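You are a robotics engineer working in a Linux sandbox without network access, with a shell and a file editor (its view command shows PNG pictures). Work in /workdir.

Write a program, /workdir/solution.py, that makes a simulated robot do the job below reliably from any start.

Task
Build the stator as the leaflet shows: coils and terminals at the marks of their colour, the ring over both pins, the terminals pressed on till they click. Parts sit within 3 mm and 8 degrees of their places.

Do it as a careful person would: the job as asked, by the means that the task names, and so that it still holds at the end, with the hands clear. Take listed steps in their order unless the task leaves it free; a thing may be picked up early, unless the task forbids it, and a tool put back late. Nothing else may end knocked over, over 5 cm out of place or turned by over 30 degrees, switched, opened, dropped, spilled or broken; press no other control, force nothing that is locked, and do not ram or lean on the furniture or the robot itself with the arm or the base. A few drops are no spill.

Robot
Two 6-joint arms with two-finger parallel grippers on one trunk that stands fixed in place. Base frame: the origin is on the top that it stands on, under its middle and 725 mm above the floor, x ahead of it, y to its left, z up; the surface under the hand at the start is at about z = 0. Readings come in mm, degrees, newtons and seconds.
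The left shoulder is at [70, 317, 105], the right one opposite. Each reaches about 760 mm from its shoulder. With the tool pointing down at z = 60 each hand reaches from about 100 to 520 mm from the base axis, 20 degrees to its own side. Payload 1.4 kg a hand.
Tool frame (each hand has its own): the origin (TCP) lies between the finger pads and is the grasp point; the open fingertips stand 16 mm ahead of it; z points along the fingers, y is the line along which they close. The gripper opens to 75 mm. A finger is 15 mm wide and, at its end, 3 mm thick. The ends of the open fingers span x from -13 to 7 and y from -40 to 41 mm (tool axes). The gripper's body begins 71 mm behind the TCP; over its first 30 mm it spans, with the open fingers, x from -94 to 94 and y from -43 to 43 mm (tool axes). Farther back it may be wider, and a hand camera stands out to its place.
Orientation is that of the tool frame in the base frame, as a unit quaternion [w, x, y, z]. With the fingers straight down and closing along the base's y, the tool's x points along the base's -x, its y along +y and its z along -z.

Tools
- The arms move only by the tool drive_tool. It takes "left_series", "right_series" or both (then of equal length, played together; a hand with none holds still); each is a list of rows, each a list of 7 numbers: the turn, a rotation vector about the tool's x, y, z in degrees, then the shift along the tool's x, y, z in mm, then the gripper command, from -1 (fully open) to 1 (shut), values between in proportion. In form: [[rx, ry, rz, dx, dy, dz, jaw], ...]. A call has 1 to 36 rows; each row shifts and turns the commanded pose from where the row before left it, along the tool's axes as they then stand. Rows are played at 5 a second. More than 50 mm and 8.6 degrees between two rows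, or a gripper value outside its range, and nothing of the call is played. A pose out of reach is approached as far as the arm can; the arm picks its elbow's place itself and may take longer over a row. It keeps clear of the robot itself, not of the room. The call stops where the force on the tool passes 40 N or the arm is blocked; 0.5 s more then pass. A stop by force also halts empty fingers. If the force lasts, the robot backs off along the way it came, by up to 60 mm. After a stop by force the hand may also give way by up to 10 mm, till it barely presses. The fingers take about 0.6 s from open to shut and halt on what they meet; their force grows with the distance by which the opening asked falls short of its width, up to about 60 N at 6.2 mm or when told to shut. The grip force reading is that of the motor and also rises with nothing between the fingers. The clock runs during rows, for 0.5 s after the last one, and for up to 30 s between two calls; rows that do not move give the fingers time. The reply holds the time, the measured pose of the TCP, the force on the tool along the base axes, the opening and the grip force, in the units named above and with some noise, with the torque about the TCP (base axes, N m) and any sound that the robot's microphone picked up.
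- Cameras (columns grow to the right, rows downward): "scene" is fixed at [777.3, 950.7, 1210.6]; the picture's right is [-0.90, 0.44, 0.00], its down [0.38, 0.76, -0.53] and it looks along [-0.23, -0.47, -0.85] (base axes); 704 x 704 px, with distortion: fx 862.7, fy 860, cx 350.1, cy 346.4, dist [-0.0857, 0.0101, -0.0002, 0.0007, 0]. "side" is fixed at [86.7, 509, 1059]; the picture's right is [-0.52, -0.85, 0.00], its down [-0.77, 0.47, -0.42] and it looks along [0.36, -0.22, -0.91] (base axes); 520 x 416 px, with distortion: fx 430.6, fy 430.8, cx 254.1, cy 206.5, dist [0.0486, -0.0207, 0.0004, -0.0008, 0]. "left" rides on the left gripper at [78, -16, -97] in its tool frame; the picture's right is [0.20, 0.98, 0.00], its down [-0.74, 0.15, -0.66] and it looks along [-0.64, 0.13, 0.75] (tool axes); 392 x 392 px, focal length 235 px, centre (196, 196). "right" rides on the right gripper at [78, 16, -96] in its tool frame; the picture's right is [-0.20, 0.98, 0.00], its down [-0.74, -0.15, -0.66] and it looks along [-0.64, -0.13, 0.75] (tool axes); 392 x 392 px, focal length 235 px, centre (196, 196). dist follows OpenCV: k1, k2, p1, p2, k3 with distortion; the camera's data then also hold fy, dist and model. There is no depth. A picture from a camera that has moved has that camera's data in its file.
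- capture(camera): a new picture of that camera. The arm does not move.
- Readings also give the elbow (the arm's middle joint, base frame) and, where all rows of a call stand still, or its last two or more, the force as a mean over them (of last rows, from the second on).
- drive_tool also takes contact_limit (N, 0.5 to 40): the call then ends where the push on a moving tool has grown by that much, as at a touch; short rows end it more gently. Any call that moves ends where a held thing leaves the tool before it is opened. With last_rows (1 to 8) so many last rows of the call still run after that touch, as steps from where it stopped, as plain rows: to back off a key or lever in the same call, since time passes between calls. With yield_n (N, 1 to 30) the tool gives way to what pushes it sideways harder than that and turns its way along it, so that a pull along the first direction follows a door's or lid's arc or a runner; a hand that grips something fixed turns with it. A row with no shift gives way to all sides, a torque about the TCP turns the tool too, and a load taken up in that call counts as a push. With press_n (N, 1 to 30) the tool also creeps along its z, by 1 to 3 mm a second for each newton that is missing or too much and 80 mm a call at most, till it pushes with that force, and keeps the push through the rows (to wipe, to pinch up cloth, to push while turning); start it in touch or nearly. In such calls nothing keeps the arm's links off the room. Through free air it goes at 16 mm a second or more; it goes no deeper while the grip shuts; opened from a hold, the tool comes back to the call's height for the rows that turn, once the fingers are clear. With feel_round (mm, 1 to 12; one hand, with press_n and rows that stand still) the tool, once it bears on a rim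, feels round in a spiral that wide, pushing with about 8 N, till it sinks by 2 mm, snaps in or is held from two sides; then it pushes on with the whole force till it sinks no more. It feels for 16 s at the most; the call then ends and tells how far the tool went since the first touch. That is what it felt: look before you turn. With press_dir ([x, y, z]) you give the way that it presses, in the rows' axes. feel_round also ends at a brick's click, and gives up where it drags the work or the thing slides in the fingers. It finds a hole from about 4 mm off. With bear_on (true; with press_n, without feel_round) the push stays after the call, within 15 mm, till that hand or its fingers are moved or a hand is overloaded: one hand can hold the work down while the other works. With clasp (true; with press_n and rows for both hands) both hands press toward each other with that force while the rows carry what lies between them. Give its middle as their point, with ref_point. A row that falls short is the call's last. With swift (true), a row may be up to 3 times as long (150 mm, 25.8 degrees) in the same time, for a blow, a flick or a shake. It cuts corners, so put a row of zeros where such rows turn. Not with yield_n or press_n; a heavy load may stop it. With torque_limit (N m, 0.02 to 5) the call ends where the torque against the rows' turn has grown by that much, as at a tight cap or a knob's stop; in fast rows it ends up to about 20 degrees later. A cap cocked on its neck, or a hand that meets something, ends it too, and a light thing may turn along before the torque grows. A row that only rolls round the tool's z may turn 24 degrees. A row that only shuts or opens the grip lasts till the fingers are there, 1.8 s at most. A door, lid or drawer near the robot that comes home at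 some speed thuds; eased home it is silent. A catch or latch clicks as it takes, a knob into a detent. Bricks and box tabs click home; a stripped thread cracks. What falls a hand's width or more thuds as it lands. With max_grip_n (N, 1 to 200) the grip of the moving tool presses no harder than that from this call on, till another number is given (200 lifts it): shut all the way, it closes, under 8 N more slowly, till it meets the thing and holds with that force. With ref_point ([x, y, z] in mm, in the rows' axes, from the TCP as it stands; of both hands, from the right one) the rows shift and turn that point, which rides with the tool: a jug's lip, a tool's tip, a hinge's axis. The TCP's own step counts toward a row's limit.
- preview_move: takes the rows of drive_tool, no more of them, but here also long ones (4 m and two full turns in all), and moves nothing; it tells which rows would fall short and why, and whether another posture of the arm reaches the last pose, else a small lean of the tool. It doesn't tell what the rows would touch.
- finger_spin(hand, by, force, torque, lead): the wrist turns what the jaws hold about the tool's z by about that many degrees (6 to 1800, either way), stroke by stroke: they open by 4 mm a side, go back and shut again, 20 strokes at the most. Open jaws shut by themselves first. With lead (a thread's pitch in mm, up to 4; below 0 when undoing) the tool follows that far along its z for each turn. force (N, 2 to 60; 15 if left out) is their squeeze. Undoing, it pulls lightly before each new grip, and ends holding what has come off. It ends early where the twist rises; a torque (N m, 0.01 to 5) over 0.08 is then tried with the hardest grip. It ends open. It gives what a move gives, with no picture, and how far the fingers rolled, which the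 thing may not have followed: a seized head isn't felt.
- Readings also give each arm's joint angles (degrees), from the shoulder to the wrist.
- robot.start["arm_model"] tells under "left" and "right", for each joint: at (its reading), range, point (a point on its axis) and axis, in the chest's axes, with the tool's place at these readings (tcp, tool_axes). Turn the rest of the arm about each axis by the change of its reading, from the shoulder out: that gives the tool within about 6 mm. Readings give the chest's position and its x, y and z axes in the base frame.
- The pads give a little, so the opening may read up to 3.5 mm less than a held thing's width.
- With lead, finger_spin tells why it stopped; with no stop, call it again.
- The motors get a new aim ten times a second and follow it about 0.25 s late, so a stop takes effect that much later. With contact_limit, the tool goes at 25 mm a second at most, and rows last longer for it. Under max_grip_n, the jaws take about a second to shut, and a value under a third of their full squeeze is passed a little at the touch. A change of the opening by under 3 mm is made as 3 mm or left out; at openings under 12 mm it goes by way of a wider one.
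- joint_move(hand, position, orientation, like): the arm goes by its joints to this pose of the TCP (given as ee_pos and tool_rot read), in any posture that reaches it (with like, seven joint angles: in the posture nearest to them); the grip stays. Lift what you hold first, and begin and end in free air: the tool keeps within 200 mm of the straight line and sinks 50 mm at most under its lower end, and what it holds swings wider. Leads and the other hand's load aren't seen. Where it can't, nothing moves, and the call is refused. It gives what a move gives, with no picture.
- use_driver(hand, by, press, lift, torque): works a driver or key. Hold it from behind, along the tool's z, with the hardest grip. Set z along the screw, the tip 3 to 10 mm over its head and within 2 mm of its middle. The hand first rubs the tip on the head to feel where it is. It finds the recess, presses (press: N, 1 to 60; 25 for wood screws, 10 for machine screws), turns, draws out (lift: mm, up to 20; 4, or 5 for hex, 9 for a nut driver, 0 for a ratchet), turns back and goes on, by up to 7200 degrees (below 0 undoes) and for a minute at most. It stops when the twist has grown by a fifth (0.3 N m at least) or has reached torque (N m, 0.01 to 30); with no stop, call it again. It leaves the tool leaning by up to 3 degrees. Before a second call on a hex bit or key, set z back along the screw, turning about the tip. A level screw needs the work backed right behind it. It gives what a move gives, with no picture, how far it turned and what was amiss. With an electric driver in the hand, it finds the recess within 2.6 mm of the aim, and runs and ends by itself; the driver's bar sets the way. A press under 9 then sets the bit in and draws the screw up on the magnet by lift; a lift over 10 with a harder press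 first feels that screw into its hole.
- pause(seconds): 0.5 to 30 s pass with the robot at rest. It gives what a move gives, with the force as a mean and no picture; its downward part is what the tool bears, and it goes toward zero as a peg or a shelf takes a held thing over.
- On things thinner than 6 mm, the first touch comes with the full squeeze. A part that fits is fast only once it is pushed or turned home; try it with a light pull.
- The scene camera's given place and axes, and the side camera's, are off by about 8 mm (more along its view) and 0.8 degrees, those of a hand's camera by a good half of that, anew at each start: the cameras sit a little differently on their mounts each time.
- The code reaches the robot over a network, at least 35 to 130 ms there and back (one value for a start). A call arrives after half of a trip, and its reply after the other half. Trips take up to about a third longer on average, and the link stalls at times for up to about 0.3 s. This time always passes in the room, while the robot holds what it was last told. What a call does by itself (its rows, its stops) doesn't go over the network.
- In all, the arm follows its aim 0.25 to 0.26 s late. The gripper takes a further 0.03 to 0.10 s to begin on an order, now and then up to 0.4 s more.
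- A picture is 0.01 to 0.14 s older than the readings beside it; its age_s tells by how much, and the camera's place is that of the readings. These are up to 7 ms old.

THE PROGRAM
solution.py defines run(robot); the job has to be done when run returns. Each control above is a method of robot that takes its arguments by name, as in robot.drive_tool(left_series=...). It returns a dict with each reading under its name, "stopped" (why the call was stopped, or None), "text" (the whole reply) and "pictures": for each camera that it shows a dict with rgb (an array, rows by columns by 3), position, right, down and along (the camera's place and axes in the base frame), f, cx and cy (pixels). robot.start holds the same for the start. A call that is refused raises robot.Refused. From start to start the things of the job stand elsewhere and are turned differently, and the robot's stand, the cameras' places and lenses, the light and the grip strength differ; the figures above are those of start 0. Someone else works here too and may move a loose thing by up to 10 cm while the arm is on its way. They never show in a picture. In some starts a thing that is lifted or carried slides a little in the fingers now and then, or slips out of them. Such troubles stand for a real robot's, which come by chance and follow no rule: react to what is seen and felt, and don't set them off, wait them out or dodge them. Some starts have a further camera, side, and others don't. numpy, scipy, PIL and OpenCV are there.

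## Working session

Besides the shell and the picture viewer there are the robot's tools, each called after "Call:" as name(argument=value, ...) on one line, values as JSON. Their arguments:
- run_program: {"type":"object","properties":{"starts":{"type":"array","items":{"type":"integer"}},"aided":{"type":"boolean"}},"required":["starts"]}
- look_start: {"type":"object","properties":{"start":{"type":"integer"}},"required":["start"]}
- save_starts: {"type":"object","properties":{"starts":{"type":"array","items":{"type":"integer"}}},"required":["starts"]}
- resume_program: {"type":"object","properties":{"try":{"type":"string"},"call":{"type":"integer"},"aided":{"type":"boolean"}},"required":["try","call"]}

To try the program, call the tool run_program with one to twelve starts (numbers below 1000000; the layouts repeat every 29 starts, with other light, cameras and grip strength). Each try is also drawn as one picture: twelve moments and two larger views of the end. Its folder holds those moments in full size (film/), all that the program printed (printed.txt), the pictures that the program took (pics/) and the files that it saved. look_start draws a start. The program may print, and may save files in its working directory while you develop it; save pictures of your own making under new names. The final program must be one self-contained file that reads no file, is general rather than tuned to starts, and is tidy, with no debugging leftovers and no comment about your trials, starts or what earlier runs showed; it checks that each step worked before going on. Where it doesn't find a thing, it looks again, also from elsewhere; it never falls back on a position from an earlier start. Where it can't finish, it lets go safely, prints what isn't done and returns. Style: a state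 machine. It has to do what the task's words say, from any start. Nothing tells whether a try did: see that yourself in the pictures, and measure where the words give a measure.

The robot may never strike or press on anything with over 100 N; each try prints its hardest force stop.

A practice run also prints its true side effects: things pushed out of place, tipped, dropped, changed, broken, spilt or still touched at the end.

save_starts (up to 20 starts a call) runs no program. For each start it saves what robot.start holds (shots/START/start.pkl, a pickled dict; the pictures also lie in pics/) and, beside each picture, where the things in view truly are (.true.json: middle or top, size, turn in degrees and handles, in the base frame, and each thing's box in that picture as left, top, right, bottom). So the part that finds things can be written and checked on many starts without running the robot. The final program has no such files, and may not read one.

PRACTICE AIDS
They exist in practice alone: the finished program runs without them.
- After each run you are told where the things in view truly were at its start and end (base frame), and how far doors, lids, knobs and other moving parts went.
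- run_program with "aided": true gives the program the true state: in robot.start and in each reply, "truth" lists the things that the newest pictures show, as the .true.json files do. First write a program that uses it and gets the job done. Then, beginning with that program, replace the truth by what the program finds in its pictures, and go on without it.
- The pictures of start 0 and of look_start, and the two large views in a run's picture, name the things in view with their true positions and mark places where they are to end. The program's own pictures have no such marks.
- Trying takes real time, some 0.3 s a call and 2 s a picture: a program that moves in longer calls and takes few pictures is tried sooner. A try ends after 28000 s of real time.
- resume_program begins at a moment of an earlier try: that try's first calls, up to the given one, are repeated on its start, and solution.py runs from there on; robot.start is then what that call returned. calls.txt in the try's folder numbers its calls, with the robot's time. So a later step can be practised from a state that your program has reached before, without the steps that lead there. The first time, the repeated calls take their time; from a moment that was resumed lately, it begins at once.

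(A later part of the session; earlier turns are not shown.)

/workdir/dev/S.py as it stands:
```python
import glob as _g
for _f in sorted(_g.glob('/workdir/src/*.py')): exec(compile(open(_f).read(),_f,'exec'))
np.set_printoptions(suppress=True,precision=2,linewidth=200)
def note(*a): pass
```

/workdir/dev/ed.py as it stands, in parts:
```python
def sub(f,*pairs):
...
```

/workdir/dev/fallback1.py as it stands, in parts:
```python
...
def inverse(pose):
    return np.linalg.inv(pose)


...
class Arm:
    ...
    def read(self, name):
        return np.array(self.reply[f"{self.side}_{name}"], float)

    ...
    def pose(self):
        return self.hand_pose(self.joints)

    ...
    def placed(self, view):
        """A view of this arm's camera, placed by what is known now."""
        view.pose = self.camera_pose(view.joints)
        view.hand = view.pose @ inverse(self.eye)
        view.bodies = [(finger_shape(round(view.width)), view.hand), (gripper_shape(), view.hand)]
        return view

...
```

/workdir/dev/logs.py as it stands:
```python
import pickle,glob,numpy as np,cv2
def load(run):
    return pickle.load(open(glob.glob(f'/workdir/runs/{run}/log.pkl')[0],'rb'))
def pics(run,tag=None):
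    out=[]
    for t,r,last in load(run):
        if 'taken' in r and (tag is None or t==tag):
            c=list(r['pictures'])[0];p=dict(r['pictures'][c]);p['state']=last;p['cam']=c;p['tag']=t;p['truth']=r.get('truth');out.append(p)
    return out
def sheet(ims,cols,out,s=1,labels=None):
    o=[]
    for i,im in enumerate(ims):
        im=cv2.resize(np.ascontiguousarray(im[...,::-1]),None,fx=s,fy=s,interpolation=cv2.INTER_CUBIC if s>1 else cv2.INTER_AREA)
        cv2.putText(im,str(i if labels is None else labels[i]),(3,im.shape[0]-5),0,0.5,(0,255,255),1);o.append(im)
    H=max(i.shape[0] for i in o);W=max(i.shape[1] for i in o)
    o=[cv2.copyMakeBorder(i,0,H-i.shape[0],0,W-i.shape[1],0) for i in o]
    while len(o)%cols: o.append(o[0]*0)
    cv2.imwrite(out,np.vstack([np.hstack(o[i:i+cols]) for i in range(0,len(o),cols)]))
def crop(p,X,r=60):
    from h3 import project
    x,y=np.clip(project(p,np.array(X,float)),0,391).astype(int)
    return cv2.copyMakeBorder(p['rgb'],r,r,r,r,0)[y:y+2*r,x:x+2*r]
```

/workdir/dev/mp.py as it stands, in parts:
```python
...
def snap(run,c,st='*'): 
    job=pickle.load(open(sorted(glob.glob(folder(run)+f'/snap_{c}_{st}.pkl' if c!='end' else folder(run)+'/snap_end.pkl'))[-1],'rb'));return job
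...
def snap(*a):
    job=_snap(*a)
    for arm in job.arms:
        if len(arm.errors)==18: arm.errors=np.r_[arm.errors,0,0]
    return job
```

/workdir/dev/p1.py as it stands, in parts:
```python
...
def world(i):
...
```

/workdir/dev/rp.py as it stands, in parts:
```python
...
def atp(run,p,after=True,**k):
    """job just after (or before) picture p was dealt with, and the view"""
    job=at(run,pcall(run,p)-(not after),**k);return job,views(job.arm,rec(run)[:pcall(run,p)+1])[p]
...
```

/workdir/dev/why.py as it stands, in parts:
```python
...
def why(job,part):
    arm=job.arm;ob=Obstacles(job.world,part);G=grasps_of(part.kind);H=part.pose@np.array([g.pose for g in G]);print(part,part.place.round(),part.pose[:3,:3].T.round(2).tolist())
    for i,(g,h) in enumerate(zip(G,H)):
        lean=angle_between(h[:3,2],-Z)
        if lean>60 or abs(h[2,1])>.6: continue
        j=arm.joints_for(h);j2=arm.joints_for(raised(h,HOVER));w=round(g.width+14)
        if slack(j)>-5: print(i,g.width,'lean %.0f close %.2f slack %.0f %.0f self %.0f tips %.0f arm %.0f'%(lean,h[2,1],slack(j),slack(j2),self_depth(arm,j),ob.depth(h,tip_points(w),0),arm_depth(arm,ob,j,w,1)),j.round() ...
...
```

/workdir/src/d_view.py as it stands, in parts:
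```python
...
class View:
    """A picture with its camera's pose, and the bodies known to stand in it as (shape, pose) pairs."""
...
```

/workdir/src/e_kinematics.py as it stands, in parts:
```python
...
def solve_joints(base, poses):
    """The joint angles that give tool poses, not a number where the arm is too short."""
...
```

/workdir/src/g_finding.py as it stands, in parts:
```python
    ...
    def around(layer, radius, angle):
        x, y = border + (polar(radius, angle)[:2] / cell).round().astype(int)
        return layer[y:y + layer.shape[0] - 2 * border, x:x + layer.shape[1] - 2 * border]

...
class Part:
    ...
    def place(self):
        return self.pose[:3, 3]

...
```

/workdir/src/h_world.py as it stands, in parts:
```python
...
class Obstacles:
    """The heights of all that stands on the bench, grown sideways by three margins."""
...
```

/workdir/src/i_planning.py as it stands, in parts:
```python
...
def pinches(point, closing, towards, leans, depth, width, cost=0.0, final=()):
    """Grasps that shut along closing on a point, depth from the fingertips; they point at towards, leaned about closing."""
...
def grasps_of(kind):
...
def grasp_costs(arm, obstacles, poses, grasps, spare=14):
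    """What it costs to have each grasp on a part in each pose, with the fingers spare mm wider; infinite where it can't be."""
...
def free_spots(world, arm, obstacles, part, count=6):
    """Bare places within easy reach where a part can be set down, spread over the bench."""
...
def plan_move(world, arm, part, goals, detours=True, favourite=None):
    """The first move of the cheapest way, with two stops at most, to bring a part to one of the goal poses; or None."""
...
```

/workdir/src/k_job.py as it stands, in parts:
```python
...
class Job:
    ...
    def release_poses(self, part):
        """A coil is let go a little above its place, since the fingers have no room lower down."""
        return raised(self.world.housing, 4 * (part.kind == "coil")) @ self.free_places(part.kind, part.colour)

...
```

```bash
cd /workdir; cat src/d_view.py; cat dev/harness.py dev/torture.py dev/wrap.py dev/build.py dev/mp.py dev/why.py dev/ed.py
```

```text
# ---------------------------------------------------------------------------------------------- pictures


class View:
    """A picture with its camera's pose, and the bodies known to stand in it as (shape, pose) pairs."""

    def __init__(self, picture, pose=None, bodies=()):
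        self.rgb = np.asarray(picture["rgb"], np.float32)
        self.focal = np.array([picture["f"], picture.get("fy", picture["f"])])
        self.centre = np.array([picture["cx"], picture["cy"]]) - 0.5
        self.dist = np.array(picture.get("dist", np.zeros(5)), float)
        self.pose = stated_pose(picture) if pose is None else pose
        self.bodies = list(bodies)

    def among(self, bodies):
        """The same view with further bodies in it."""
        view = copy.copy(self)
        view.likeness, view.bodies = self.likeness, self.bodies + list(bodies)
        return view

    def moved(self, motion):
        view = self.among([])
        view.pose, view.bodies = motion @ self.pose, [(shape, motion @ pose) for shape, pose in self.bodies]
        return view

    def project(self, points):
        local = apply(inverse(self.pose), points)
        flat = local[..., :2] / np.maximum(local[..., 2:], 1)
        square = np.minimum((flat ** 2).sum(-1, keepdims=True), 2)
        pixels = flat * (1 + square * (self.dist[0] + square * self.dist[1])) * self.focal + self.centre
        return np.where(local[..., 2:] > 1, pixels, -1e4)

    def rays(self, pixels):
        bent = flat = (np.asarray(pixels, float) - self.centre) / self.focal
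        for _ in range(4 * self.dist.any()):
            square = (flat ** 2).sum(-1, keepdims=True)
            flat = bent / (1 + square * (self.dist[0] + square * self.dist[1]))
        rays = np.concatenate([flat, np.ones_like(flat[..., :1])], -1) @ self.pose[:3, :3].T
        return rays / norm(rays, axis=-1, keepdims=True)

    def at_height(self, pixels, z):
        rays = self.rays(pixels)
        return self.pose[:3, 3] + rays * (z - self.pose[2, 3]) / np.minimum(rays[..., 2:], -1e-3)

    def inside(self, pixels, margin=0):
        return ((pixels >= margin) & (pixels <= np.array(self.rgb.shape[1::-1]) - 1 - margin)).all(-1)

    def cast(self, shape, pose, pixels):
        back = inverse(pose)
        return shape.cast(apply(back, self.pose[:3, 3]), self.rays(pixels) @ back[:3, :3].T)

    def scale(self, point):
        """Pixels to the mm at a point."""
        return self.focal[0] / max(apply(inverse(self.pose), point)[2], 1)

    def free_range(self, pixels):
        """How far each pixel sees before a known body is in the way."""
        ranges, rays = np.full(len(pixels), np.inf), self.rays(pixels)
        for shape, pose in self.bodies:
            back = inverse(pose)
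            eye, local = apply(back, self.pose[:3, 3]), rays @ back[:3, :3].T
            near = np.flatnonzero(norm(np.cross(local, eye), axis=1) < shape.radius)
            if len(near):
                ranges[near] = np.minimum(ranges[near], shape.cast(eye, local[near])[0])
        return ranges

    def uncovered(self, materials=range(NOTHING)):
        """For each pixel, 1 where no known block of these materials lies in it or next to it, else 0."""
        covered = np.zeros(self.rgb.shape[:2], np.uint8)
        for shape, pose in self.bodies:
            for corners, material in shape.blocks:
                pixels = self.project(apply(pose, corners)) if material in materials else np.zeros((0, 2))
                pixels = pixels[pixels[:, 0] != -1e4].clip(-3000, 3000)
                if len(pixels) > 2:
                    cv2.fillConvexPoly(covered, cv2.convexHull(np.int32(pixels.round())), 1)
        return np.float32(1 - cv2.dilate(covered, np.ones((7, 7))))

    def shows(self, points, margin=0):
        """Which points lie in the picture with nothing known before them."""
        pixels = self.project(points)
        seen = self.inside(pixels, margin)
        seen[seen] = self.free_range(pixels[seen]) > norm(points[seen] - self.pose[:3, 3], axis=1) - 2
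        return seen

    @cached_property
    def likeness(self):
        """For each pixel, from 0 to 1, how much it looks like each material."""
        rgb = cv2.GaussianBlur(self.rgb, (0, 0), 0.5)
        hue, _, value = np.moveaxis(cv2.cvtColor(rgb, cv2.COLOR_RGB2HSV), -1, 0)
        colour = (value - rgb.min(-1)) / (value + 12)

        def hues(middle, half, soft):
            return ramp(abs(wrap(hue - middle)), half + soft, half)

        green = ramp(np.log(cv2.GaussianBlur(rgb, (0, 0), 0.8) + 10) @ np.float32([-0.5, 1, -0.5]), 0.05, 0.1) * hues(130, 50, 20)
        usual = np.percentile(value[green > 0.5], 60) if (green > 0.5).sum() > 2000 else 140
        table = green * ramp(value, 0.5 * usual, 0.65 * usual)
        glare = hues(57, 6, 5) * ramp(colour, 0.13, 0.22) * ramp(value, 190, 220)
        grey = ramp(colour, 0.38, 0.26) * (1 - table) * (1 - glare)
        return np.stack([hues(-2, 11, 6) * ramp(colour, 0.22, 0.38), np.maximum(hues(50, 9, 6) * ramp(colour, 0.26, 0.42), glare),
                         hues(222, 14, 10) * ramp(colour, 0.18, 0.34), hues(26, 12, 6) * ramp(colour, 0.25, 0.4),
                         grey, grey * ramp(value, 170, 110), hues(42, 18, 10) * ramp(colour, 0.1, 0.25), table,
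                         np.ones_like(hue)], -1).astype(np.float32)


def stated_pose(picture):
    pose = shift(picture["position"])
    pose[:3, :3] = Rotation.from_matrix(np.transpose([picture["right"], picture["down"], picture["along"]])).as_matrix()
    return pose


def sample(image, pixels):
    pixels = np.asarray(pixels, np.float32)
    return cv2.remap(image, pixels[..., 0], pixels[..., 1], cv2.INTER_LINEAR)


def visible_edges(view, shape, pose):
    """The edge points of a shape that the view shows: place, pixel, normal in the picture, material on either side."""
    points, directions, first, second, own = np.moveaxis(shape.edges, 1, 0)
    eye = apply(inverse(pose), view.pose[:3, 3])
    facing = [((eye - points) * normals).sum(1) > 0 for normals in (first, second)]
    keep = ((facing[0] != facing[1]) | (facing[0] & ((first * second).sum(1) < 0.8))) & ~np.isin(own[:, 0], (COPPER, BRASS))
    points, directions = points[keep], directions[keep]
    pixels = view.project(apply(pose, points))
    along = view.project(apply(pose, points + 0.1 * directions)) - pixels
    length = norm(along, axis=1) / 0.1
    keep = view.inside(pixels, 4) & (length > 0.1)
    points, pixels, length = points[keep], pixels[keep], length[keep]
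    normals = along[keep][:, ::-1] * [-10, 10] / length[:, None]
    ranges = norm(points - eye, axis=1)
    slack = 0.02 * ranges
    sides = [view.cast(shape, pose, pixels + side * 0.4 * normals) for side in (-1, 1)]
    (range0, material0, normal0), (range1, material1, normal1) = sides
    nearest = np.minimum(range0, range1)
    keep = (abs(nearest - ranges) < slack) & ((material0 != material1) | ((normal0 * normal1).sum(1) < 0.8)
                                              | (np.maximum(range0, range1) > nearest + 6))
    for side in (-2, 2):
        keep[keep] = view.free_range((pixels + side * normals)[keep]) > (ranges - slack)[keep]
    return points[keep], pixels[keep], normals[keep], np.c_[material0, material1][keep], (length * shape.spacing)[keep]


def measure_edges(view, shape, pose, reach):
    """Finds the picture's edge within reach pixels of each visible edge point: point, normal, place on it, weight."""
    points, pixels, normals, materials, lengths = visible_edges(view, shape, pose)
    if not len(points):
        return points, normals, np.zeros(0), np.zeros(0), 0.0
    steps = np.arange(-reach - 1.5, reach + 1.6, 0.5)
    line = pixels[:, None] + steps[:, None] * normals[:, None]
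    sideways = 0.8 * normals[:, None, ::-1] * [-1, 1]
    profile = sum(sample(view.rgb, line + side * sideways) for side in (-1, 0, 1)) / 3
    slope = norm(profile[:, 2:] - profile[:, :-2], axis=-1)[:, 1:-1]
    looks = np.concatenate([sample(np.ascontiguousarray(view.likeness[..., k:k + 3]), line) for k in (0, 3, 6)], -1)
    index = np.arange(len(points))
    before, after = looks[index, :-6, materials[:, 0]], looks[index, 6:, materials[:, 1]]
    agreement = (0.1 + before) * (0.1 + after)
    for side, (own, beyond) in enumerate(((0, np.s_[6:]), (1, np.s_[:-6]))):
        coloured = (materials[:, own] <= BLUE) & (materials[:, 1 - side] != materials[:, own])
        agreement[coloured] *= 1.1 - 0.8 * looks[index, beyond, materials[:, own]][coloured]
    peaks = (slope[:, 1:-1] >= slope[:, :-2]) & (slope[:, 1:-1] > slope[:, 2:])
    contrast = slope[:, 1:-1] / (profile[:, 3:-3].mean(-1) + 30)
    quality = peaks * agreement * contrast ** 2 / (contrast ** 2 + 0.2 ** 2)
    best = (quality * np.exp(-0.5 * (steps[3:-3] / reach) ** 2)).argmax(1)
    low, middle, high = (slope[index, best + k] for k in range(3))
    offset = steps[3:-3][best] + 0.25 * np.clip((low - high) / np.minimum(low - 2 * middle + high, -1e-3), -1, 1)
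    spans = np.minimum(lengths / 2, 1)
    return points, normals, (pixels * normals).sum(1) + offset, np.minimum(quality[index, best], 1) * spans, spans.sum()


def fit_pose(shots, pose, sigma, reaches=(5, 3, 2, 1.5), prior=None):
    """Refines a pose by the edges in shots, which are (view, shape) pairs; sigma says how far it may lie from prior.

    Returns the pose, the share of the expected edges that were found on it, and their length in pixels.
    """
    prior = pose if prior is None else prior
    stiffness = np.diag(1 / np.asarray(sigma, float) ** 2)
    share = length = 0.0
    for reach in reaches:
        found = [(view, *measure_edges(view, shape, pose, reach)) for view, shape in shots]
        expected = sum(item[-1] for item in found)
        if expected < 5:
            return pose, 0.0, 0.0
        for scale in reach * np.array([0.7, 0.4, 0.3, 0.3]):
            matrix, pull, length = stiffness.copy(), stiffness @ difference(prior, pose), 0.0
            for view, points, normals, places, weights, _ in found:
                world = apply(pose, points)
                local = apply(inverse(view.pose), world)
                errors = places - (view.project(world) * normals).sum(1)
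                scaled = normals * view.focal / local[:, 2:]
                gradient = np.c_[scaled, -(scaled * local[:, :2]).sum(1) / local[:, 2]] @ view.pose[:3, :3].T
                jacobian = np.c_[gradient, np.radians(np.cross(world - pose[:3, 3], gradient))]
                trust = weights / (1 + (errors / scale) ** 2) ** 2 / max(0.7, scale) ** 2
                matrix += jacobian.T @ (jacobian * trust[:, None])
                pull += jacobian.T @ (trust * errors)
                length += weights @ np.exp(-0.5 * (errors / 0.7) ** 2)
            pose = nudge(pose, np.linalg.solve(matrix, pull))
        share = length / expected
    return pose, share, 2 * length


MATERIAL_WEIGHTS = np.array([1, 1, 1, 0.6, 0.4, 0.4, 0.6, 0, 0])


def match(view, shape, poses, reach):
    """Slides a shape's picture about by up to reach mm, for each of several poses at one place.

    Returns (score, pose) pairs, the best first. The score is the area in mm2 that looks as it should.
    """
    place = poses[0][:3, 3]
    scale = min(view.scale(place), 4)
    step = np.clip(shape.radius * scale / 13, 1, 4)
    half, spare = int(1.15 * shape.radius * scale / step) + 1, int(reach * scale / step) + 1
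    middle = view.project(place)
    span = np.arange(-half - spare, half + spare + 1) * step
    window = middle + grid(span, span)
    pixels = window[spare:-spare, spare:-spare]
    clear = view.free_range(window.reshape(-1, 2)).reshape(window.shape[:2]) > norm(place - view.pose[:3, 3]) - 10
    looks = {}
    for material in np.unique(shape.materials):
        likeness = sample(cv2.GaussianBlur(view.likeness[..., material], (0, 0), step / 2.5), window)
        looks[material] = np.float32((2 * likeness - 0.8) * MATERIAL_WEIGHTS[material] * (clear & view.inside(window)))
    found = []
    for pose in poses:
        materials = view.cast(shape, pose, pixels.reshape(-1, 2))[1].reshape(pixels.shape[:2])
        scores = sum(cv2.matchTemplate(look, np.float32(materials == material), cv2.TM_CCORR) for material, look in looks.items())
        row, column = np.unravel_index(scores.argmax(), scores.shape)
        ray = view.rays(middle + step * (np.array([column, row]) - spare))
        offset = place - view.pose[:3, 3]
        distance = offset[2] / ray[2] if ray[2] < -0.4 else norm(offset)
        found.append((scores.max() * (step / scale) ** 2, shift(distance * ray - offset) @ pose))
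    return sorted(found, key=lambda item: -item[0])


def faces_seen(view, shape, pose, radius):
    """The material and the likeness of the pixels within radius mm of a shape, but for those that show another known body."""
    span = np.linspace(-1, 1, 61) * radius * view.scale(pose[:3, 3])
    offsets = grid(span, span).reshape(-1, 2)
    pixels = view.project(pose[:3, 3]) + offsets[norm(offsets, axis=1) <= span[-1]]
    pixels = pixels[view.inside(pixels)]
    ranges, materials, _ = view.cast(shape, pose, pixels)
    keep = view.free_range(pixels) >= ranges - 2
    columns, rows = pixels[keep].round().astype(int).T
    return materials[keep], view.likeness[rows, columns]


def colour_agreement(view, shape, pose):
    """The share of a shape's visible coloured faces that look their colour."""
    materials, looks = faces_seen(view, shape, pose, 1.15 * shape.radius)
    coloured = materials <= BLUE
    return looks[coloured, materials[coloured]].sum() / (coloured.sum() + 3)


def colour_overlap(view, shape, pose, colour):
    """How well a shape's faces and the picture's colours cover each other, from 0 to 1; its colour or copper beside it counts against."""
    materials, looks = faces_seen(view, shape, pose, 34)
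    own = materials != NOTHING
    return looks[own, materials[own]].sum() / (own.sum() + looks[~own][:, [colour, COPPER]].sum() + 3)
"""dev wrapper: records calls, logs to file, pickles the job"""
import sys,time,pickle,traceback,builtins,os,glob
import S
from S import *
from rec import Rec,extra
def snapshot(job,name):
    keep=[(o,o.robot) for o in [job]+job.arms];views=(getattr(job,'views',None),)
    for o,_ in keep: o.robot=None
    job.views=[];cams=job.cameras;job.cameras={k:(copy.copy(v),h) for k,(v,h) in cams.items()}
    for v,_ in job.cameras.values(): v.__dict__.pop('likeness',None);v.rgb=None
    pickle.dump(job,open(name,'wb'))
    for o,r in keep: o.robot=r
    job.views=views[0];job.cameras=cams
def _shape_reduce(s): return (tuple,())
def go(robot,body=None,resume=None):
    r=Rec(robot);f=open('log.txt','w');t0=time.time();base=resume[1] if resume else 0
    def pr(*a):
        tt=next((x[2]['time_s'] for x in r.log[::-1] if 'time_s' in x[2]),0)
        if a[0]=='STATE':
            if a[1] in('choose','fetch','set_down','insert_coil','lay_ring','fit_terminal'): snapshot(job,'snap_%d_%s.pkl'%(base+len(r.log)-1,a[1]))
            if a[1]=='choose': return
        builtins.print('[%d %.0fs p%d]'%(base+len(r.log)-1,tt,sum(x[0]=='capture' for x in r.log)),*['%.2f'%x if isinstance(x,(float,np.floating)) else np.array2string(x,precision=1) if isinstance(x,np.ndarray) and x.size<7 else x for x in a],file=f,flush=True)
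    S.note=pr;S.print=lambda *a:pr('PRINT',*a);state=None
    if resume:
        job=pickle.load(open(glob.glob('/workdir/runs/%s*/snap_%d_%s.pkl'%resume)[0],'rb'))
        for o in [job]+job.arms: o.robot=r
        state=getattr(job,resume[2])
    else: job=S.Job(r)
    try: body(job,pr) if body else job.run(state)
    except BaseException: pr(traceback.format_exc())
    finally:
        pr('end real %.0f cpu %.0f'%(time.time()-t0,time.process_time()));r.save();snapshot(job,'snap_end.pkl')
import sys;sys.path.insert(0,'/workdir/dev')
from harness import *
def body(job,pr):
    state=job.fold_arms
    while state!=job.choose: state=state()
    w,arm,world,robot=job.worker,job.arm,job.world,job.robot;rng=np.random.default_rng(int(world.housing[0,3]*100))
    coils=sorted(world.loose('coil'),key=lambda p:abs(norm(p.place-arm.base)-330)+rng.uniform(0,100))[:4]
    for part in coils+sorted(world.loose('terminal'),key=lambda p:abs(norm(p.place-arm.base)-330))[:1]:
        try:
            job.part=part;w.look_closely(part)
            move=w.hover(part,job.release_poses(part))
            if move is None: continue
            w.take(part,move)
            for k in range(300):
                guess=part.place+(world.housing[:3,3]-part.place)*rng.uniform(0,0.9);guess[2]=0
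                hand=shift(guess+rng.uniform(125,150)*Z)@turn(rng.normal(0,15,3)*[1,1,0])@turn((bearing(guess-arm.base)+rng.uniform(-80,80))*Z)@FLIP
                if slack(arm.joints_for(hand))>5: break
            w.travel_to(hand);w.held=None;arm.grip(70);part.pose=shift(guess);world.lose(part);pr('dropped',part,guess)
        except Trouble as e:
            pr('trouble',e)
            if w.held: w.held=None;arm.grip(70)
            with suppress(Trouble): w.lift(45)
    job.run(job.search)
def run(robot): go(robot,body)
import sys;sys.path.insert(0,'/workdir/dev')
from harness import *
def run(robot): go(robot)
import glob,sys,re
def text(): return '\n\n'.join(open(f).read().rstrip()+'\n' for f in sorted(glob.glob('/workdir/src/*.py')))
def final():
    t=''.join(l for l in text().splitlines(True) if not l.lstrip().startswith('note('))
    return t
if __name__=='__main__': open('/workdir/solution.py','w').write(final())
from rp import *
def snap(run,c,st='*'): 
    job=pickle.load(open(sorted(glob.glob(folder(run)+f'/snap_{c}_{st}.pkl' if c!='end' else folder(run)+'/snap_end.pkl'))[-1],'rb'));return job
def hmap(job,centre,r=300,but=(),marks=(),s=2):
    ob=Obstacles(job.world,*but);H=ob.maps[0]
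    im=cv2.applyColorMap(np.uint8(np.clip(np.sqrt(H/120)*255,0,255)),cv2.COLORMAP_TURBO)[...,::-1].copy()
    px=lambda p:tuple(((np.array(p[:2])-MAP_LOW)/2).astype(int).tolist())
    cv2.circle(im,px(job.arm.base),24,(255,255,255),1)
    for m in marks: cv2.circle(im,px(m),2,(255,255,255),-1)
    x,y=px(centre);R=r//2;im=cv2.copyMakeBorder(im,R,R,R,R,0)[y:y+2*R,x:x+2*R]
    return cv2.resize(im[::-1],None,None,s,s,0)
_snap=snap
def snap(*a):
    job=_snap(*a)
    for arm in job.arms:
        if len(arm.errors)==18: arm.errors=np.r_[arm.errors,0,0]
    return job
from mp import *
def why(job,part):
    arm=job.arm;ob=Obstacles(job.world,part);G=grasps_of(part.kind);H=part.pose@np.array([g.pose for g in G]);print(part,part.place.round(),part.pose[:3,:3].T.round(2).tolist())
    for i,(g,h) in enumerate(zip(G,H)):
        lean=angle_between(h[:3,2],-Z)
        if lean>60 or abs(h[2,1])>.6: continue
        j=arm.joints_for(h);j2=arm.joints_for(raised(h,HOVER));w=round(g.width+14)
        if slack(j)>-5: print(i,g.width,'lean %.0f close %.2f slack %.0f %.0f self %.0f tips %.0f arm %.0f'%(lean,h[2,1],slack(j),slack(j2),self_depth(arm,j),ob.depth(h,tip_points(w),0),arm_depth(arm,ob,j,w,1)),j.round())
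if __name__=='__main__':
  for c in (556,'end'):
    job=snap('027_start5',c);why(job,job.world.loose('coil')[0])
def sub(f,*pairs):
    import glob
    p=glob.glob('/workdir/src/'+f+'_*.py')[0];s=open(p).read()
    for a,b in zip(pairs[::2],pairs[1::2]):
        if isinstance(a,tuple):
            i=s.index(a[0]);j=s.index(a[1],i) if a[1] else len(s);s=s[:i]+b+s[j:]
        else:
            assert s.count(a)==1,(f,s.count(a),a);s=s.replace(a,b)
    open(p,'w').write(s)
```

```bash
cd /workdir; cat > dev/t1.py <<'E'
from why import *
import time
for s in (43,46,55):
    job=snap('031_start%d'%s,'end');part=job.part
    t=time.time();m=plan_move(job.world,job.arm,part,job.release_poses(part))
    print(s,part,part.place.round(),part.pose[2,:3].round(2),m and (grasps_of('coil').index(m.grasp),m.goal,round(m.cost,1),m.pose[2,:3].round(2),m.pose[:3,3].round()),round(time.time()-t,1))
E
cd dev; python3 t1.py; cat ed.py >/dev/null; python3 - <<'E'
from ed import sub
sub('i','''            + pinches([-5.2, 0, -21.5], X, Z, range(-45, 46, 15), 4, 18.6, 1))
''','''            + pinches([-5.2, 0, -21.5], X, Z, range(-45, 46, 15), 4, 18.6, 1)
            + pinches([-13.5, 0, 0], Y, X, range(-45, 46, 15), 5, 19.3, 2)
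            + pinches([3.1, 0, 0], Y, X, [lean for lean in around if abs(lean) < 50], 3, 28.8, 3)
            + pinches([-2, 0, 0], Z, X, around[::2], 3, 51, 3))
''',
'''[part.pose[2, :3], X])]''','''[part.pose[2, :3], *RESTS["coil"][1][:4:2]])]''',
'''        onward = np.minimum(onward, (taking + (leaving + onward[:, None]).min(0)).min(1))
''','''        for _ in range(2):
            onward = np.minimum(onward, (taking + (leaving + onward[:, None]).min(0)).min(1))
''')
E
python3 t1.py
```

```text
43 blue coil [299.  93.  18.] [-1.   -0.    0.01] None 0.2
46 red coil [ 294. -442.   22.] [0.35 0.88 0.33] None 0.1
55 yellow coil [200.  51.  32.] [-0.41 -0.21 -0.89] None 0.5
43 blue coil [299.  93.  18.] [-1.   -0.    0.01] (127, None, np.float64(15.0), array([0., 0., 1.]), array([292., 396.,  26.])) 1.0
46 red coil [ 294. -442.   22.] [0.35 0.88 0.33] None 0.1
55 yellow coil [200.  51.  32.] [-0.41 -0.21 -0.89] None 0.8
```

```bash
cd /workdir/dev; cat > t2.py <<'E'
from why import *
for s in (46,55):
    job=snap('031_start%d'%s,'end');part=job.part
    why(job,part)
    ob=Obstacles(job.world,part)
    print('spots',np.array(free_spots(job.world,job.arm,ob,part)).round().tolist())
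    print([(str(p),p.place.round().tolist()) for p in job.world.parts if norm(p.place-part.place)<100])
    print(np.flatnonzero(np.isfinite(grasp_costs(job.arm,ob,part.pose[None],grasps_of('coil'))[0])))
E
python3 t2.py
```

```text
Traceback (most recent call last):
  File "/workdir/dev/t2.py", line 1, in <module>
    from why import *
  File "/workdir/dev/why.py", line 1, in <module>
    from mp import *
  File "/workdir/dev/mp.py", line 1, in <module>
    from rp import *
  File "/workdir/dev/rp.py", line 5, in <module>
    from t2 import views
  File "/workdir/dev/t2.py", line 3, in <module>
    job=snap('031_start%d'%s,'end');part=job.part
        ^^^^
NameError: name 'snap' is not defined
```

```bash
cd /workdir/dev; mv t2.py q46.py; mv t1.py q43.py; cat rp.py; grep -n "t1\b\|t2\b" *.py | head -20; ls __pycache__ | head -50; ls
```

```text
"""replay: job=at(run,call) runs the present code on the recorded replies, from the last snapshot before call"""
from viz import *
import S,pickle,glob,sys,re,os
from logs import sheet
from t2 import views
class Stop(BaseException): pass
class Fake:
    def __init__(s,L,i,end): s.L,s.i,s.end,s.start=L,i,end,L[0][2]
    Refused=type('R',(Exception,),{})
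    def __getattr__(s,n):
        if n.startswith('_'): raise AttributeError(n)
        def g(**kw):
            if s.i>=s.end or s.i+1>=len(s.L): raise Stop
            s.i+=1;assert s.L[s.i][0]==n,(s.i,n,s.L[s.i][0]);return s.L[s.i][2]
        return g
def folder(run): return glob.glob(f'/workdir/runs/{run}*')[0]
_R={}
def rec(run):
    if run not in _R: _R[run]=pickle.load(open(folder(run)+'/rec.pkl','rb'))
    return _R[run]
def show(*a): print(*['%.2f'%x if isinstance(x,(float,np.floating)) else np.array2string(x,precision=1) if isinstance(x,np.ndarray) and x.size<7 else x for x in a])
def at(run,call,verbose=False,first=None):
    L=rec(run);snaps=sorted((int(m[1]),m[2]!='choose',m[2],f) for f in glob.glob(folder(run)+'/snap_*_*.pkl') for m in [re.search(r'snap_(\d+)_(\w+)\.pkl',f)] if int(m[1])<=(call if first is None else first))
    S.note=show if verbose else lambda *a:None
    if snaps:
        i,_,st,f=snaps[-1];job=pickle.load(open(f,'rb'));r=Fake(L,i,call)
        for o in [job]+job.arms: o.robot=r
        st=getattr(job,st)
    else: job=S.Job(Fake(L,0,call));st=None
    try: job.run(st)
    except Stop: pass
    return job
def pcall(run,p): return [i for i,x in enumerate(rec(run)) if x[0]=='capture'][p-1]
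def atp(run,p,after=True,**k):
    """job just after (or before) picture p was dealt with, and the view"""
    job=at(run,pcall(run,p)-(not after),**k);return job,views(job.arm,rec(run)[:pcall(run,p)+1])[p]
def parts(job):
    for p in job.world.parts: print('%-16s'%p,p.place.round(1),p.pose[2,:3].round(2),round(bearing(p.pose[:3,0])),'q%.0f d%.2f'%(p.quality,p.detail),'placed'*p.placed,p.failures or '')
def ov(job,v,s=2): return overlay(v,[(p.shape,p.pose) for p in job.world.parts]+[(housing_shape(),job.world.housing)],s)
def save(ims,cols=None,s=1):
    if os.path.exists('/workdir/v/a.png'): os.remove('/workdir/v/a.png')
    sheet(ims,cols or len(ims),'/workdir/v/a.png',s)
def path_of(run,call):
    job=at(run,call-1);arm=job.arm;L=rec(run);rows=np.array(L[call][1][arm.side+'_series']);P=[tool_pose(arm.base,arm.aim)]
    for r in rows: P.append(P[-1]@shift(r[3:6])@turn(r[:3]))
    return job,solve_joints(arm.base,np.array(P))
def show_path(run,c,world=None):
    job,J=path_of(run,c);arm=job.arm;ob=Obstacles(world or job.world);r=rec(run)[c][2]
    print(c,r.get('stopped'),r[arm.side+'_ee_pos'],r[arm.side+'_joint angles'])
    for j in J:
        h=arm.hand_pose(j);w=round(arm.span)
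        print(j.round(),h[:3,3].round(),h[:3,2].round(1),'tips',[round(float(ob.depth(h,tip_points(w),l))) for l in range(3)],'hand',[round(float(ob.depth(h,hand_points(w),l))) for l in range(4)],np.round(travel_depth(arm,ob,j,w)))
    return job
def crops(run,ps,place,cols=6,r=40,s=3,rad=50):
    ims=[]
    for p in ps:
        job,v=atp(run,p)
        near=[q for q in job.world.parts if norm(q.place[:2]-place[:2])<rad]
        for q in near: print(p,q,q.place.round(1),q.pose[2,:3].round(2),round(bearing(q.pose[:3,2])),round(q.quality),round(q.detail,2),q.sure)
        x,y=v.project(np.array(place,float)).round().astype(int).clip(0,391)
        im=np.pad(np.uint8(v.rgb),((r,r),(r,r),(0,0)))[y:y+2*r,x:x+2*r];o=np.pad(np.array(overlay(v,[(q.shape,q.pose) for q in near],s)),((s*r,s*r),(s*r,s*r),(0,0)))[s*y:s*y+2*s*r,s*x:s*x+2*s*r]
        ims+=[cv2.resize(im,None,None,s,s,cv2.INTER_CUBIC),o]
    save(ims,cols)
m1.py:32:            o=coarse(v,sh[c],np.array(place,float),[turn(a*Z)@R for a in range(0,360,10)],40);t1=time.time()
m1.py:34:            S.append(dict(views=[(v,c)],pose=pose,prior=pose));print('%.0f %.2f %.0f %.2f'%(o[0][0],share,bearing(pose[:,0 if c==0 else 2]),t1-t),end=' | ')
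rp.py:5:from t2 import views
t5.py:5:for run in ('027_start21','027_start1','027_start5','027_start7'):
x_oom.py:5:job=pickle.load(open(folder('021_start1')+'/snap_343_fetch.pkl','rb'))
x_oom.py:6:f=sorted(glob.glob(folder('021_start1')+'/pics/*left.png'))[-1]
S.cpython-313.pyc
cam.cpython-313.pyc
h3.cpython-313.pyc
harness.cpython-313.pyc
kin0.cpython-313.pyc
rec.cpython-313.pyc
H.pkl
S.py
W.pkl
__pycache__
b1.py
b2.pkl
b2.py
b3.pkl
b3.py
build.py
c1.py
cal1.pkl
cal1.py
cal2.py
cam.py
crop.py
dc_030_start32.pkl
dc_030_start37.pkl
dc_030_start42.pkl
dc_030_start64.pkl
dn_a.pkl
dn_b.pkl
ds.py
ds2.py
ds3.py
ds4.py
ds5.py
ds_030_start32.pkl
ds_030_start37.pkl
ds_030_start42.pkl
ds_030_start64.pkl
e1.py
ed.py
ends.pkl
ends2.pkl
explib.py
f1.pkl
f1.py
fallback1.py
h1.pkl
h1.py
h2.py
h3.py
harness.py
j1.py
kin0.py
lg
logs.py
m1.pkl
m1.py
m2.pkl
m2.py
m3.py
m4.pkl
m4.py
m5.py
m6.pkl
m6.py
mont.py
mp.py
p1.py
p2.py
pv.py
q43.py
q46.py
rec.py
rp.py
sl.py
st.py
t.py
t3.py
t4.py
t5.py
torture.py
truth.py
tsh.pkl
viz.py
why.py
wrap.py
x.out
x.py
x_oom.py
```

```bash
cd /workdir/dev; python3 - <<'E'
s=open('rp.py').read()
s=s.replace("from t2 import views\n",'''def views(arm,L):
    """picture number -> view, for the working arm's camera"""
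    out={};p=0;width=75
    for name,kw,r in L:
        if isinstance(r,dict) and arm.side+'_width' in r: width=r[arm.side+'_width']
        if name=='capture':
            p+=1
            if kw['camera']==arm.side:
                v=View(r['pictures'][arm.side]);v.joints,v.width=solve_joints(arm.base,v.pose@inverse(arm.mount)),width;out[p]=arm.placed(v)
    return out
''')
open('rp.py','w').write(s)
E
cat rec.py; python3 q46.py; python3 -c "
from rp import *
job,v=atp('031_start46',40);print(v.pose.round(1))"
```

```text
import pickle,time,traceback,sys
class Rec:
    """records every call"""
    def __init__(s,robot): s._r=robot;s.start=robot.start;s.Refused=robot.Refused;s.log=[('start',{},robot.start)]
    def __getattr__(s,n):
        f=getattr(s._r,n)
        def g(**kw):
            r=f(**kw);s.log.append((n,kw,r if n!='preview_move' else {'text':r['text']}));return r
        return g
    def save(s): pickle.dump(s.log,open('rec.pkl','wb'))
def extra(r): return [l for l in r['text'].split('\n') if not l.startswith(('time_s','left_','right_','chest')) and 'joints allow' not in l]
red coil [ 294. -442.   22.] [[0.91, -0.23, 0.35], [-0.23, 0.42, 0.88], [-0.35, -0.88, 0.33]]
0 18.6 lean 22 close 0.35 slack 46 42 self -128 tips 29 arm 14 [-55.   1. 129.  38.  20. -50.]
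1 18.6 lean 22 close -0.35 slack 5 5 self -112 tips 30 arm 17 [-38. -14. 139.  37.  16. 113.]
2 18.6 lean 28 close 0.35 slack 43 35 self -131 tips 31 arm 15 [-59.   9. 123.  45.  27. -43.]
3 18.6 lean 28 close -0.35 slack -4 -4 self -114 tips 29 arm 16 [-46.  -8. 134.  45.  27. 122.]
4 18.6 lean 35 close 0.35 slack 35 27 self -133 tips 30 arm 26 [-61.  18. 116.  53.  33. -36.]
6 18.6 lean 44 close 0.35 slack 25 19 self -119 tips 30 arm 45 [-63.  28. 108.  63.  38. -28.]
8 18.6 lean 52 close 0.35 slack 15 9 self -103 tips 29 arm 62 [-64.  38. 101.  73.  41. -19.]
46 35 lean 54 close 0.35 slack 16 16 self -117 tips 43 arm 49 [  -7.   -7.  143.   30.  -53. -102.]
47 35 lean 54 close -0.35 slack 34 34 self -99 tips 51 arm 92 [  5.  15. 138.  29. -54.  58.]
48 35 lean 40 close 0.35 slack 30 32 self -125 tips 43 arm 32 [-19. -16. 145.  25. -35. -86.]
49 35 lean 40 close -0.35 slack 32 36 self -122 tips 47 arm 53 [ -0.   0. 143.  24. -40.  72.]
50 35 lean 29 close 0.35 slack 32 38 self -130 tips 42 arm 28 [-31. -16. 143.  26. -15. -74.]
51 35 lean 29 close -0.35 slack 30 34 self -124 tips 45 arm 33 [ -9. -11. 145.  24. -23.  84.]
52 35 lean 21 close 0.35 slack 37 43 self -129 tips 41 arm 27 [-43. -11. 138.  29.   4. -64.]
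53 35 lean 21 close -0.35 slack 23 23 self -118 tips 44 arm 29 [-21. -16. 144.  28.  -4.  95.]
54 35 lean 22 close 0.35 slack 44 44 self -130 tips 41 arm 28 [-51.  -0. 131.  36.  19. -54.]
55 35 lean 22 close -0.35 slack 10 10 self -116 tips 42 arm 27 [-34. -14. 140.  35.  15. 108.]
56 35 lean 31 close 0.35 slack 42 35 self -133 tips 42 arm 27 [-57.  12. 122.  46.  31. -43.]
57 35 lean 31 close -0.35 slack -5 -5 self -118 tips 42 arm 29 [-45.  -6. 133.  45.  31. 123.]
147 51 lean 21 close -0.33 slack 27 20 self -103 tips 1 arm 8 [-20.  22. 104.  61. -19.  -6.]
149 51 lean 29 close -0.33 slack 40 45 self -71 tips 1 arm 14 [-18.  -7. 135.  27. -20.   3.]
151 51 lean 54 close -0.33 slack 9 15 self -47 tips 5 arm 32 [-20. -32. 166. -10. -13.  14.]
spots [[100.0, -620.0, 0.0], [100.0, -548.0, 0.0], [132.0, -684.0, 0.0], [196.0, -716.0, 0.0], [444.0, -516.0, 0.0], [60.0, -684.0, 0.0]]
[('blue coil', [258.0, -439.0, 25.0]), ('yellow coil', [218.0, -439.0, 24.0]), ('red coil', [310.0, -355.0, 46.0]), ('red coil', [294.0, -442.0, 22.0])]
[]
yellow coil [200.  51.  32.] [[0.23, 0.88, -0.41], [0.92, -0.34, -0.21], [-0.33, -0.33, -0.89]]
68 35 lean 51 close -0.41 slack 16 22 self -81 tips 1 arm -11 [-70. -27. 159.   5.  27.  58.]
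69 35 lean 51 close 0.41 slack 10 15 self -47 tips 3 arm 15 [ -92.  -11.  165.   -5.   41. -103.]
70 35 lean 39 close -0.41 slack 24 30 self -82 tips 1 arm -15 [-58. -22. 151.  16.   8.  51.]
71 35 lean 39 close 0.41 slack 8 7 self -44 tips 1 arm -4 [ -81.  -22.  161.   11.   21. -110.]
72 32.6 lean 23 close -0.21 slack 5 -1 self -106 tips -1 arm -14 [-69.  33.  90.  83.   6. -41.]
100 18.6 lean 39 close -0.41 slack 29 36 self -91 tips -28 arm -44 [-56. -24. 146.  23.   6.  49.]
101 18.6 lean 39 close 0.41 slack 5 5 self -48 tips -28 arm -33 [ -78.  -28.  157.   19.   19. -113.]
102 18.6 lean 29 close -0.41 slack 40 46 self -110 tips -29 arm -47 [-47. -13. 135.  34.  -9.  41.]
103 18.6 lean 29 close 0.41 slack -5 -5 self -56 tips -29 arm -41 [ -65.  -26.  149.   32.   -1. -123.]
104 18.6 lean 24 close -0.41 slack 41 33 self -122 tips -30 arm -49 [-42.  -0. 123.  47. -19.  33.]
106 18.6 lean 28 close -0.41 slack 26 19 self -114 tips -29 arm -34 [-40.  14. 110.  62. -26.  24.]
108 18.6 lean 37 close -0.41 slack 10 3 self -94 tips -28 arm -14 [-39.  29.  96.  78. -30.  14.]
114 19.3 lean 23 close -0.21 slack 0 -6 self -100 tips -15 arm -28 [-70.  36.  83.  88.   5. -40.]
128 28.8 lean 23 close -0.21 slack 3 -3 self -103 tips -9 arm -22 [-69.  34.  87.  85.   6. -41.]
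spots [[292.0, 380.0, 0.0], [332.0, 460.0, 0.0], [132.0, -76.0, 0.0], [388.0, 516.0, 0.0], [260.0, 444.0, 0.0], [260.0, 316.0, 0.0]]
[('yellow coil', [200.0, 51.0, 32.0])]
[ 70 100 101 102 104 106 108]Traceback (most recent call last):
  File "<string>", line 3, in <module>
    job,v=atp('031_start46',40);print(v.pose.round(1))
          ~~~^^^^^^^^^^^^^^^^^^
  File "/workdir/dev/rp.py", line 45, in atp
    job=at(run,pcall(run,p)-(not after),**k);return job,views(job.arm,rec(run)[:pcall(run,p)+1])[p]
  File "/workdir/dev/rp.py", line 39, in at
    try: job.run(st)
         ~~~~~~~^^^^
  File "/workdir/src/k_job.py", line 28, in run
    state = state()
  File "/workdir/src/k_job.py", line 224, in fetch
    worker.take(part, self.move)
    ~~~~~~~~~~~^^^^^^^^^^^^^^^^^
  File "/workdir/src/j_worker.py", line 200, in take
    self.settle(raised(move.hand, 18), 2.5)
    ~~~~~~~~~~~^^^^^^^^^^^^^^^^^^^^^^^^^^^^
  File "/workdir/src/j_worker.py", line 152, in settle
    if self.line(pose, shake=True):
       ~~~~~~~~~^^^^^^^^^^^^^^^^^^
  File "/workdir/src/j_worker.py", line 139, in line
    return self.drive(path[:-1] + shaken(path[-1]) if shake else path, **options)
           ~~~~~~~~~~^^^^^^^^^^^^^^^^^^^^^^^^^^^^^^^^^^^^^^^^^^^^^^^^^^^^^^^^^^^^
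  File "/workdir/src/j_worker.py", line 29, in drive
    stopped = self.arm.drive(path, **options)
  File "/workdir/src/f_arm.py", line 119, in drive
    stopped = self.play(np.array(aims[first:first + 37]), options)
  File "/workdir/src/f_arm.py", line 129, in play
    short = np.ptp(aims, axis=0).max() > 3 and re.search(r"fall short: row (\d+)", self.robot.preview_move(**series)["text"])
                                                                                   ~~~~~~~~~~~~~~~~~~~~~~~^^^^^^^^^^
  File "/workdir/dev/rp.py", line 23, in g
    s.i+=1;assert s.L[s.i][0]==n,(s.i,n,s.L[s.i][0]);return s.L[s.i][2]
                  ^^^^^^^^^^^^^^
AssertionError: (70, 'preview_move', 'capture')
```

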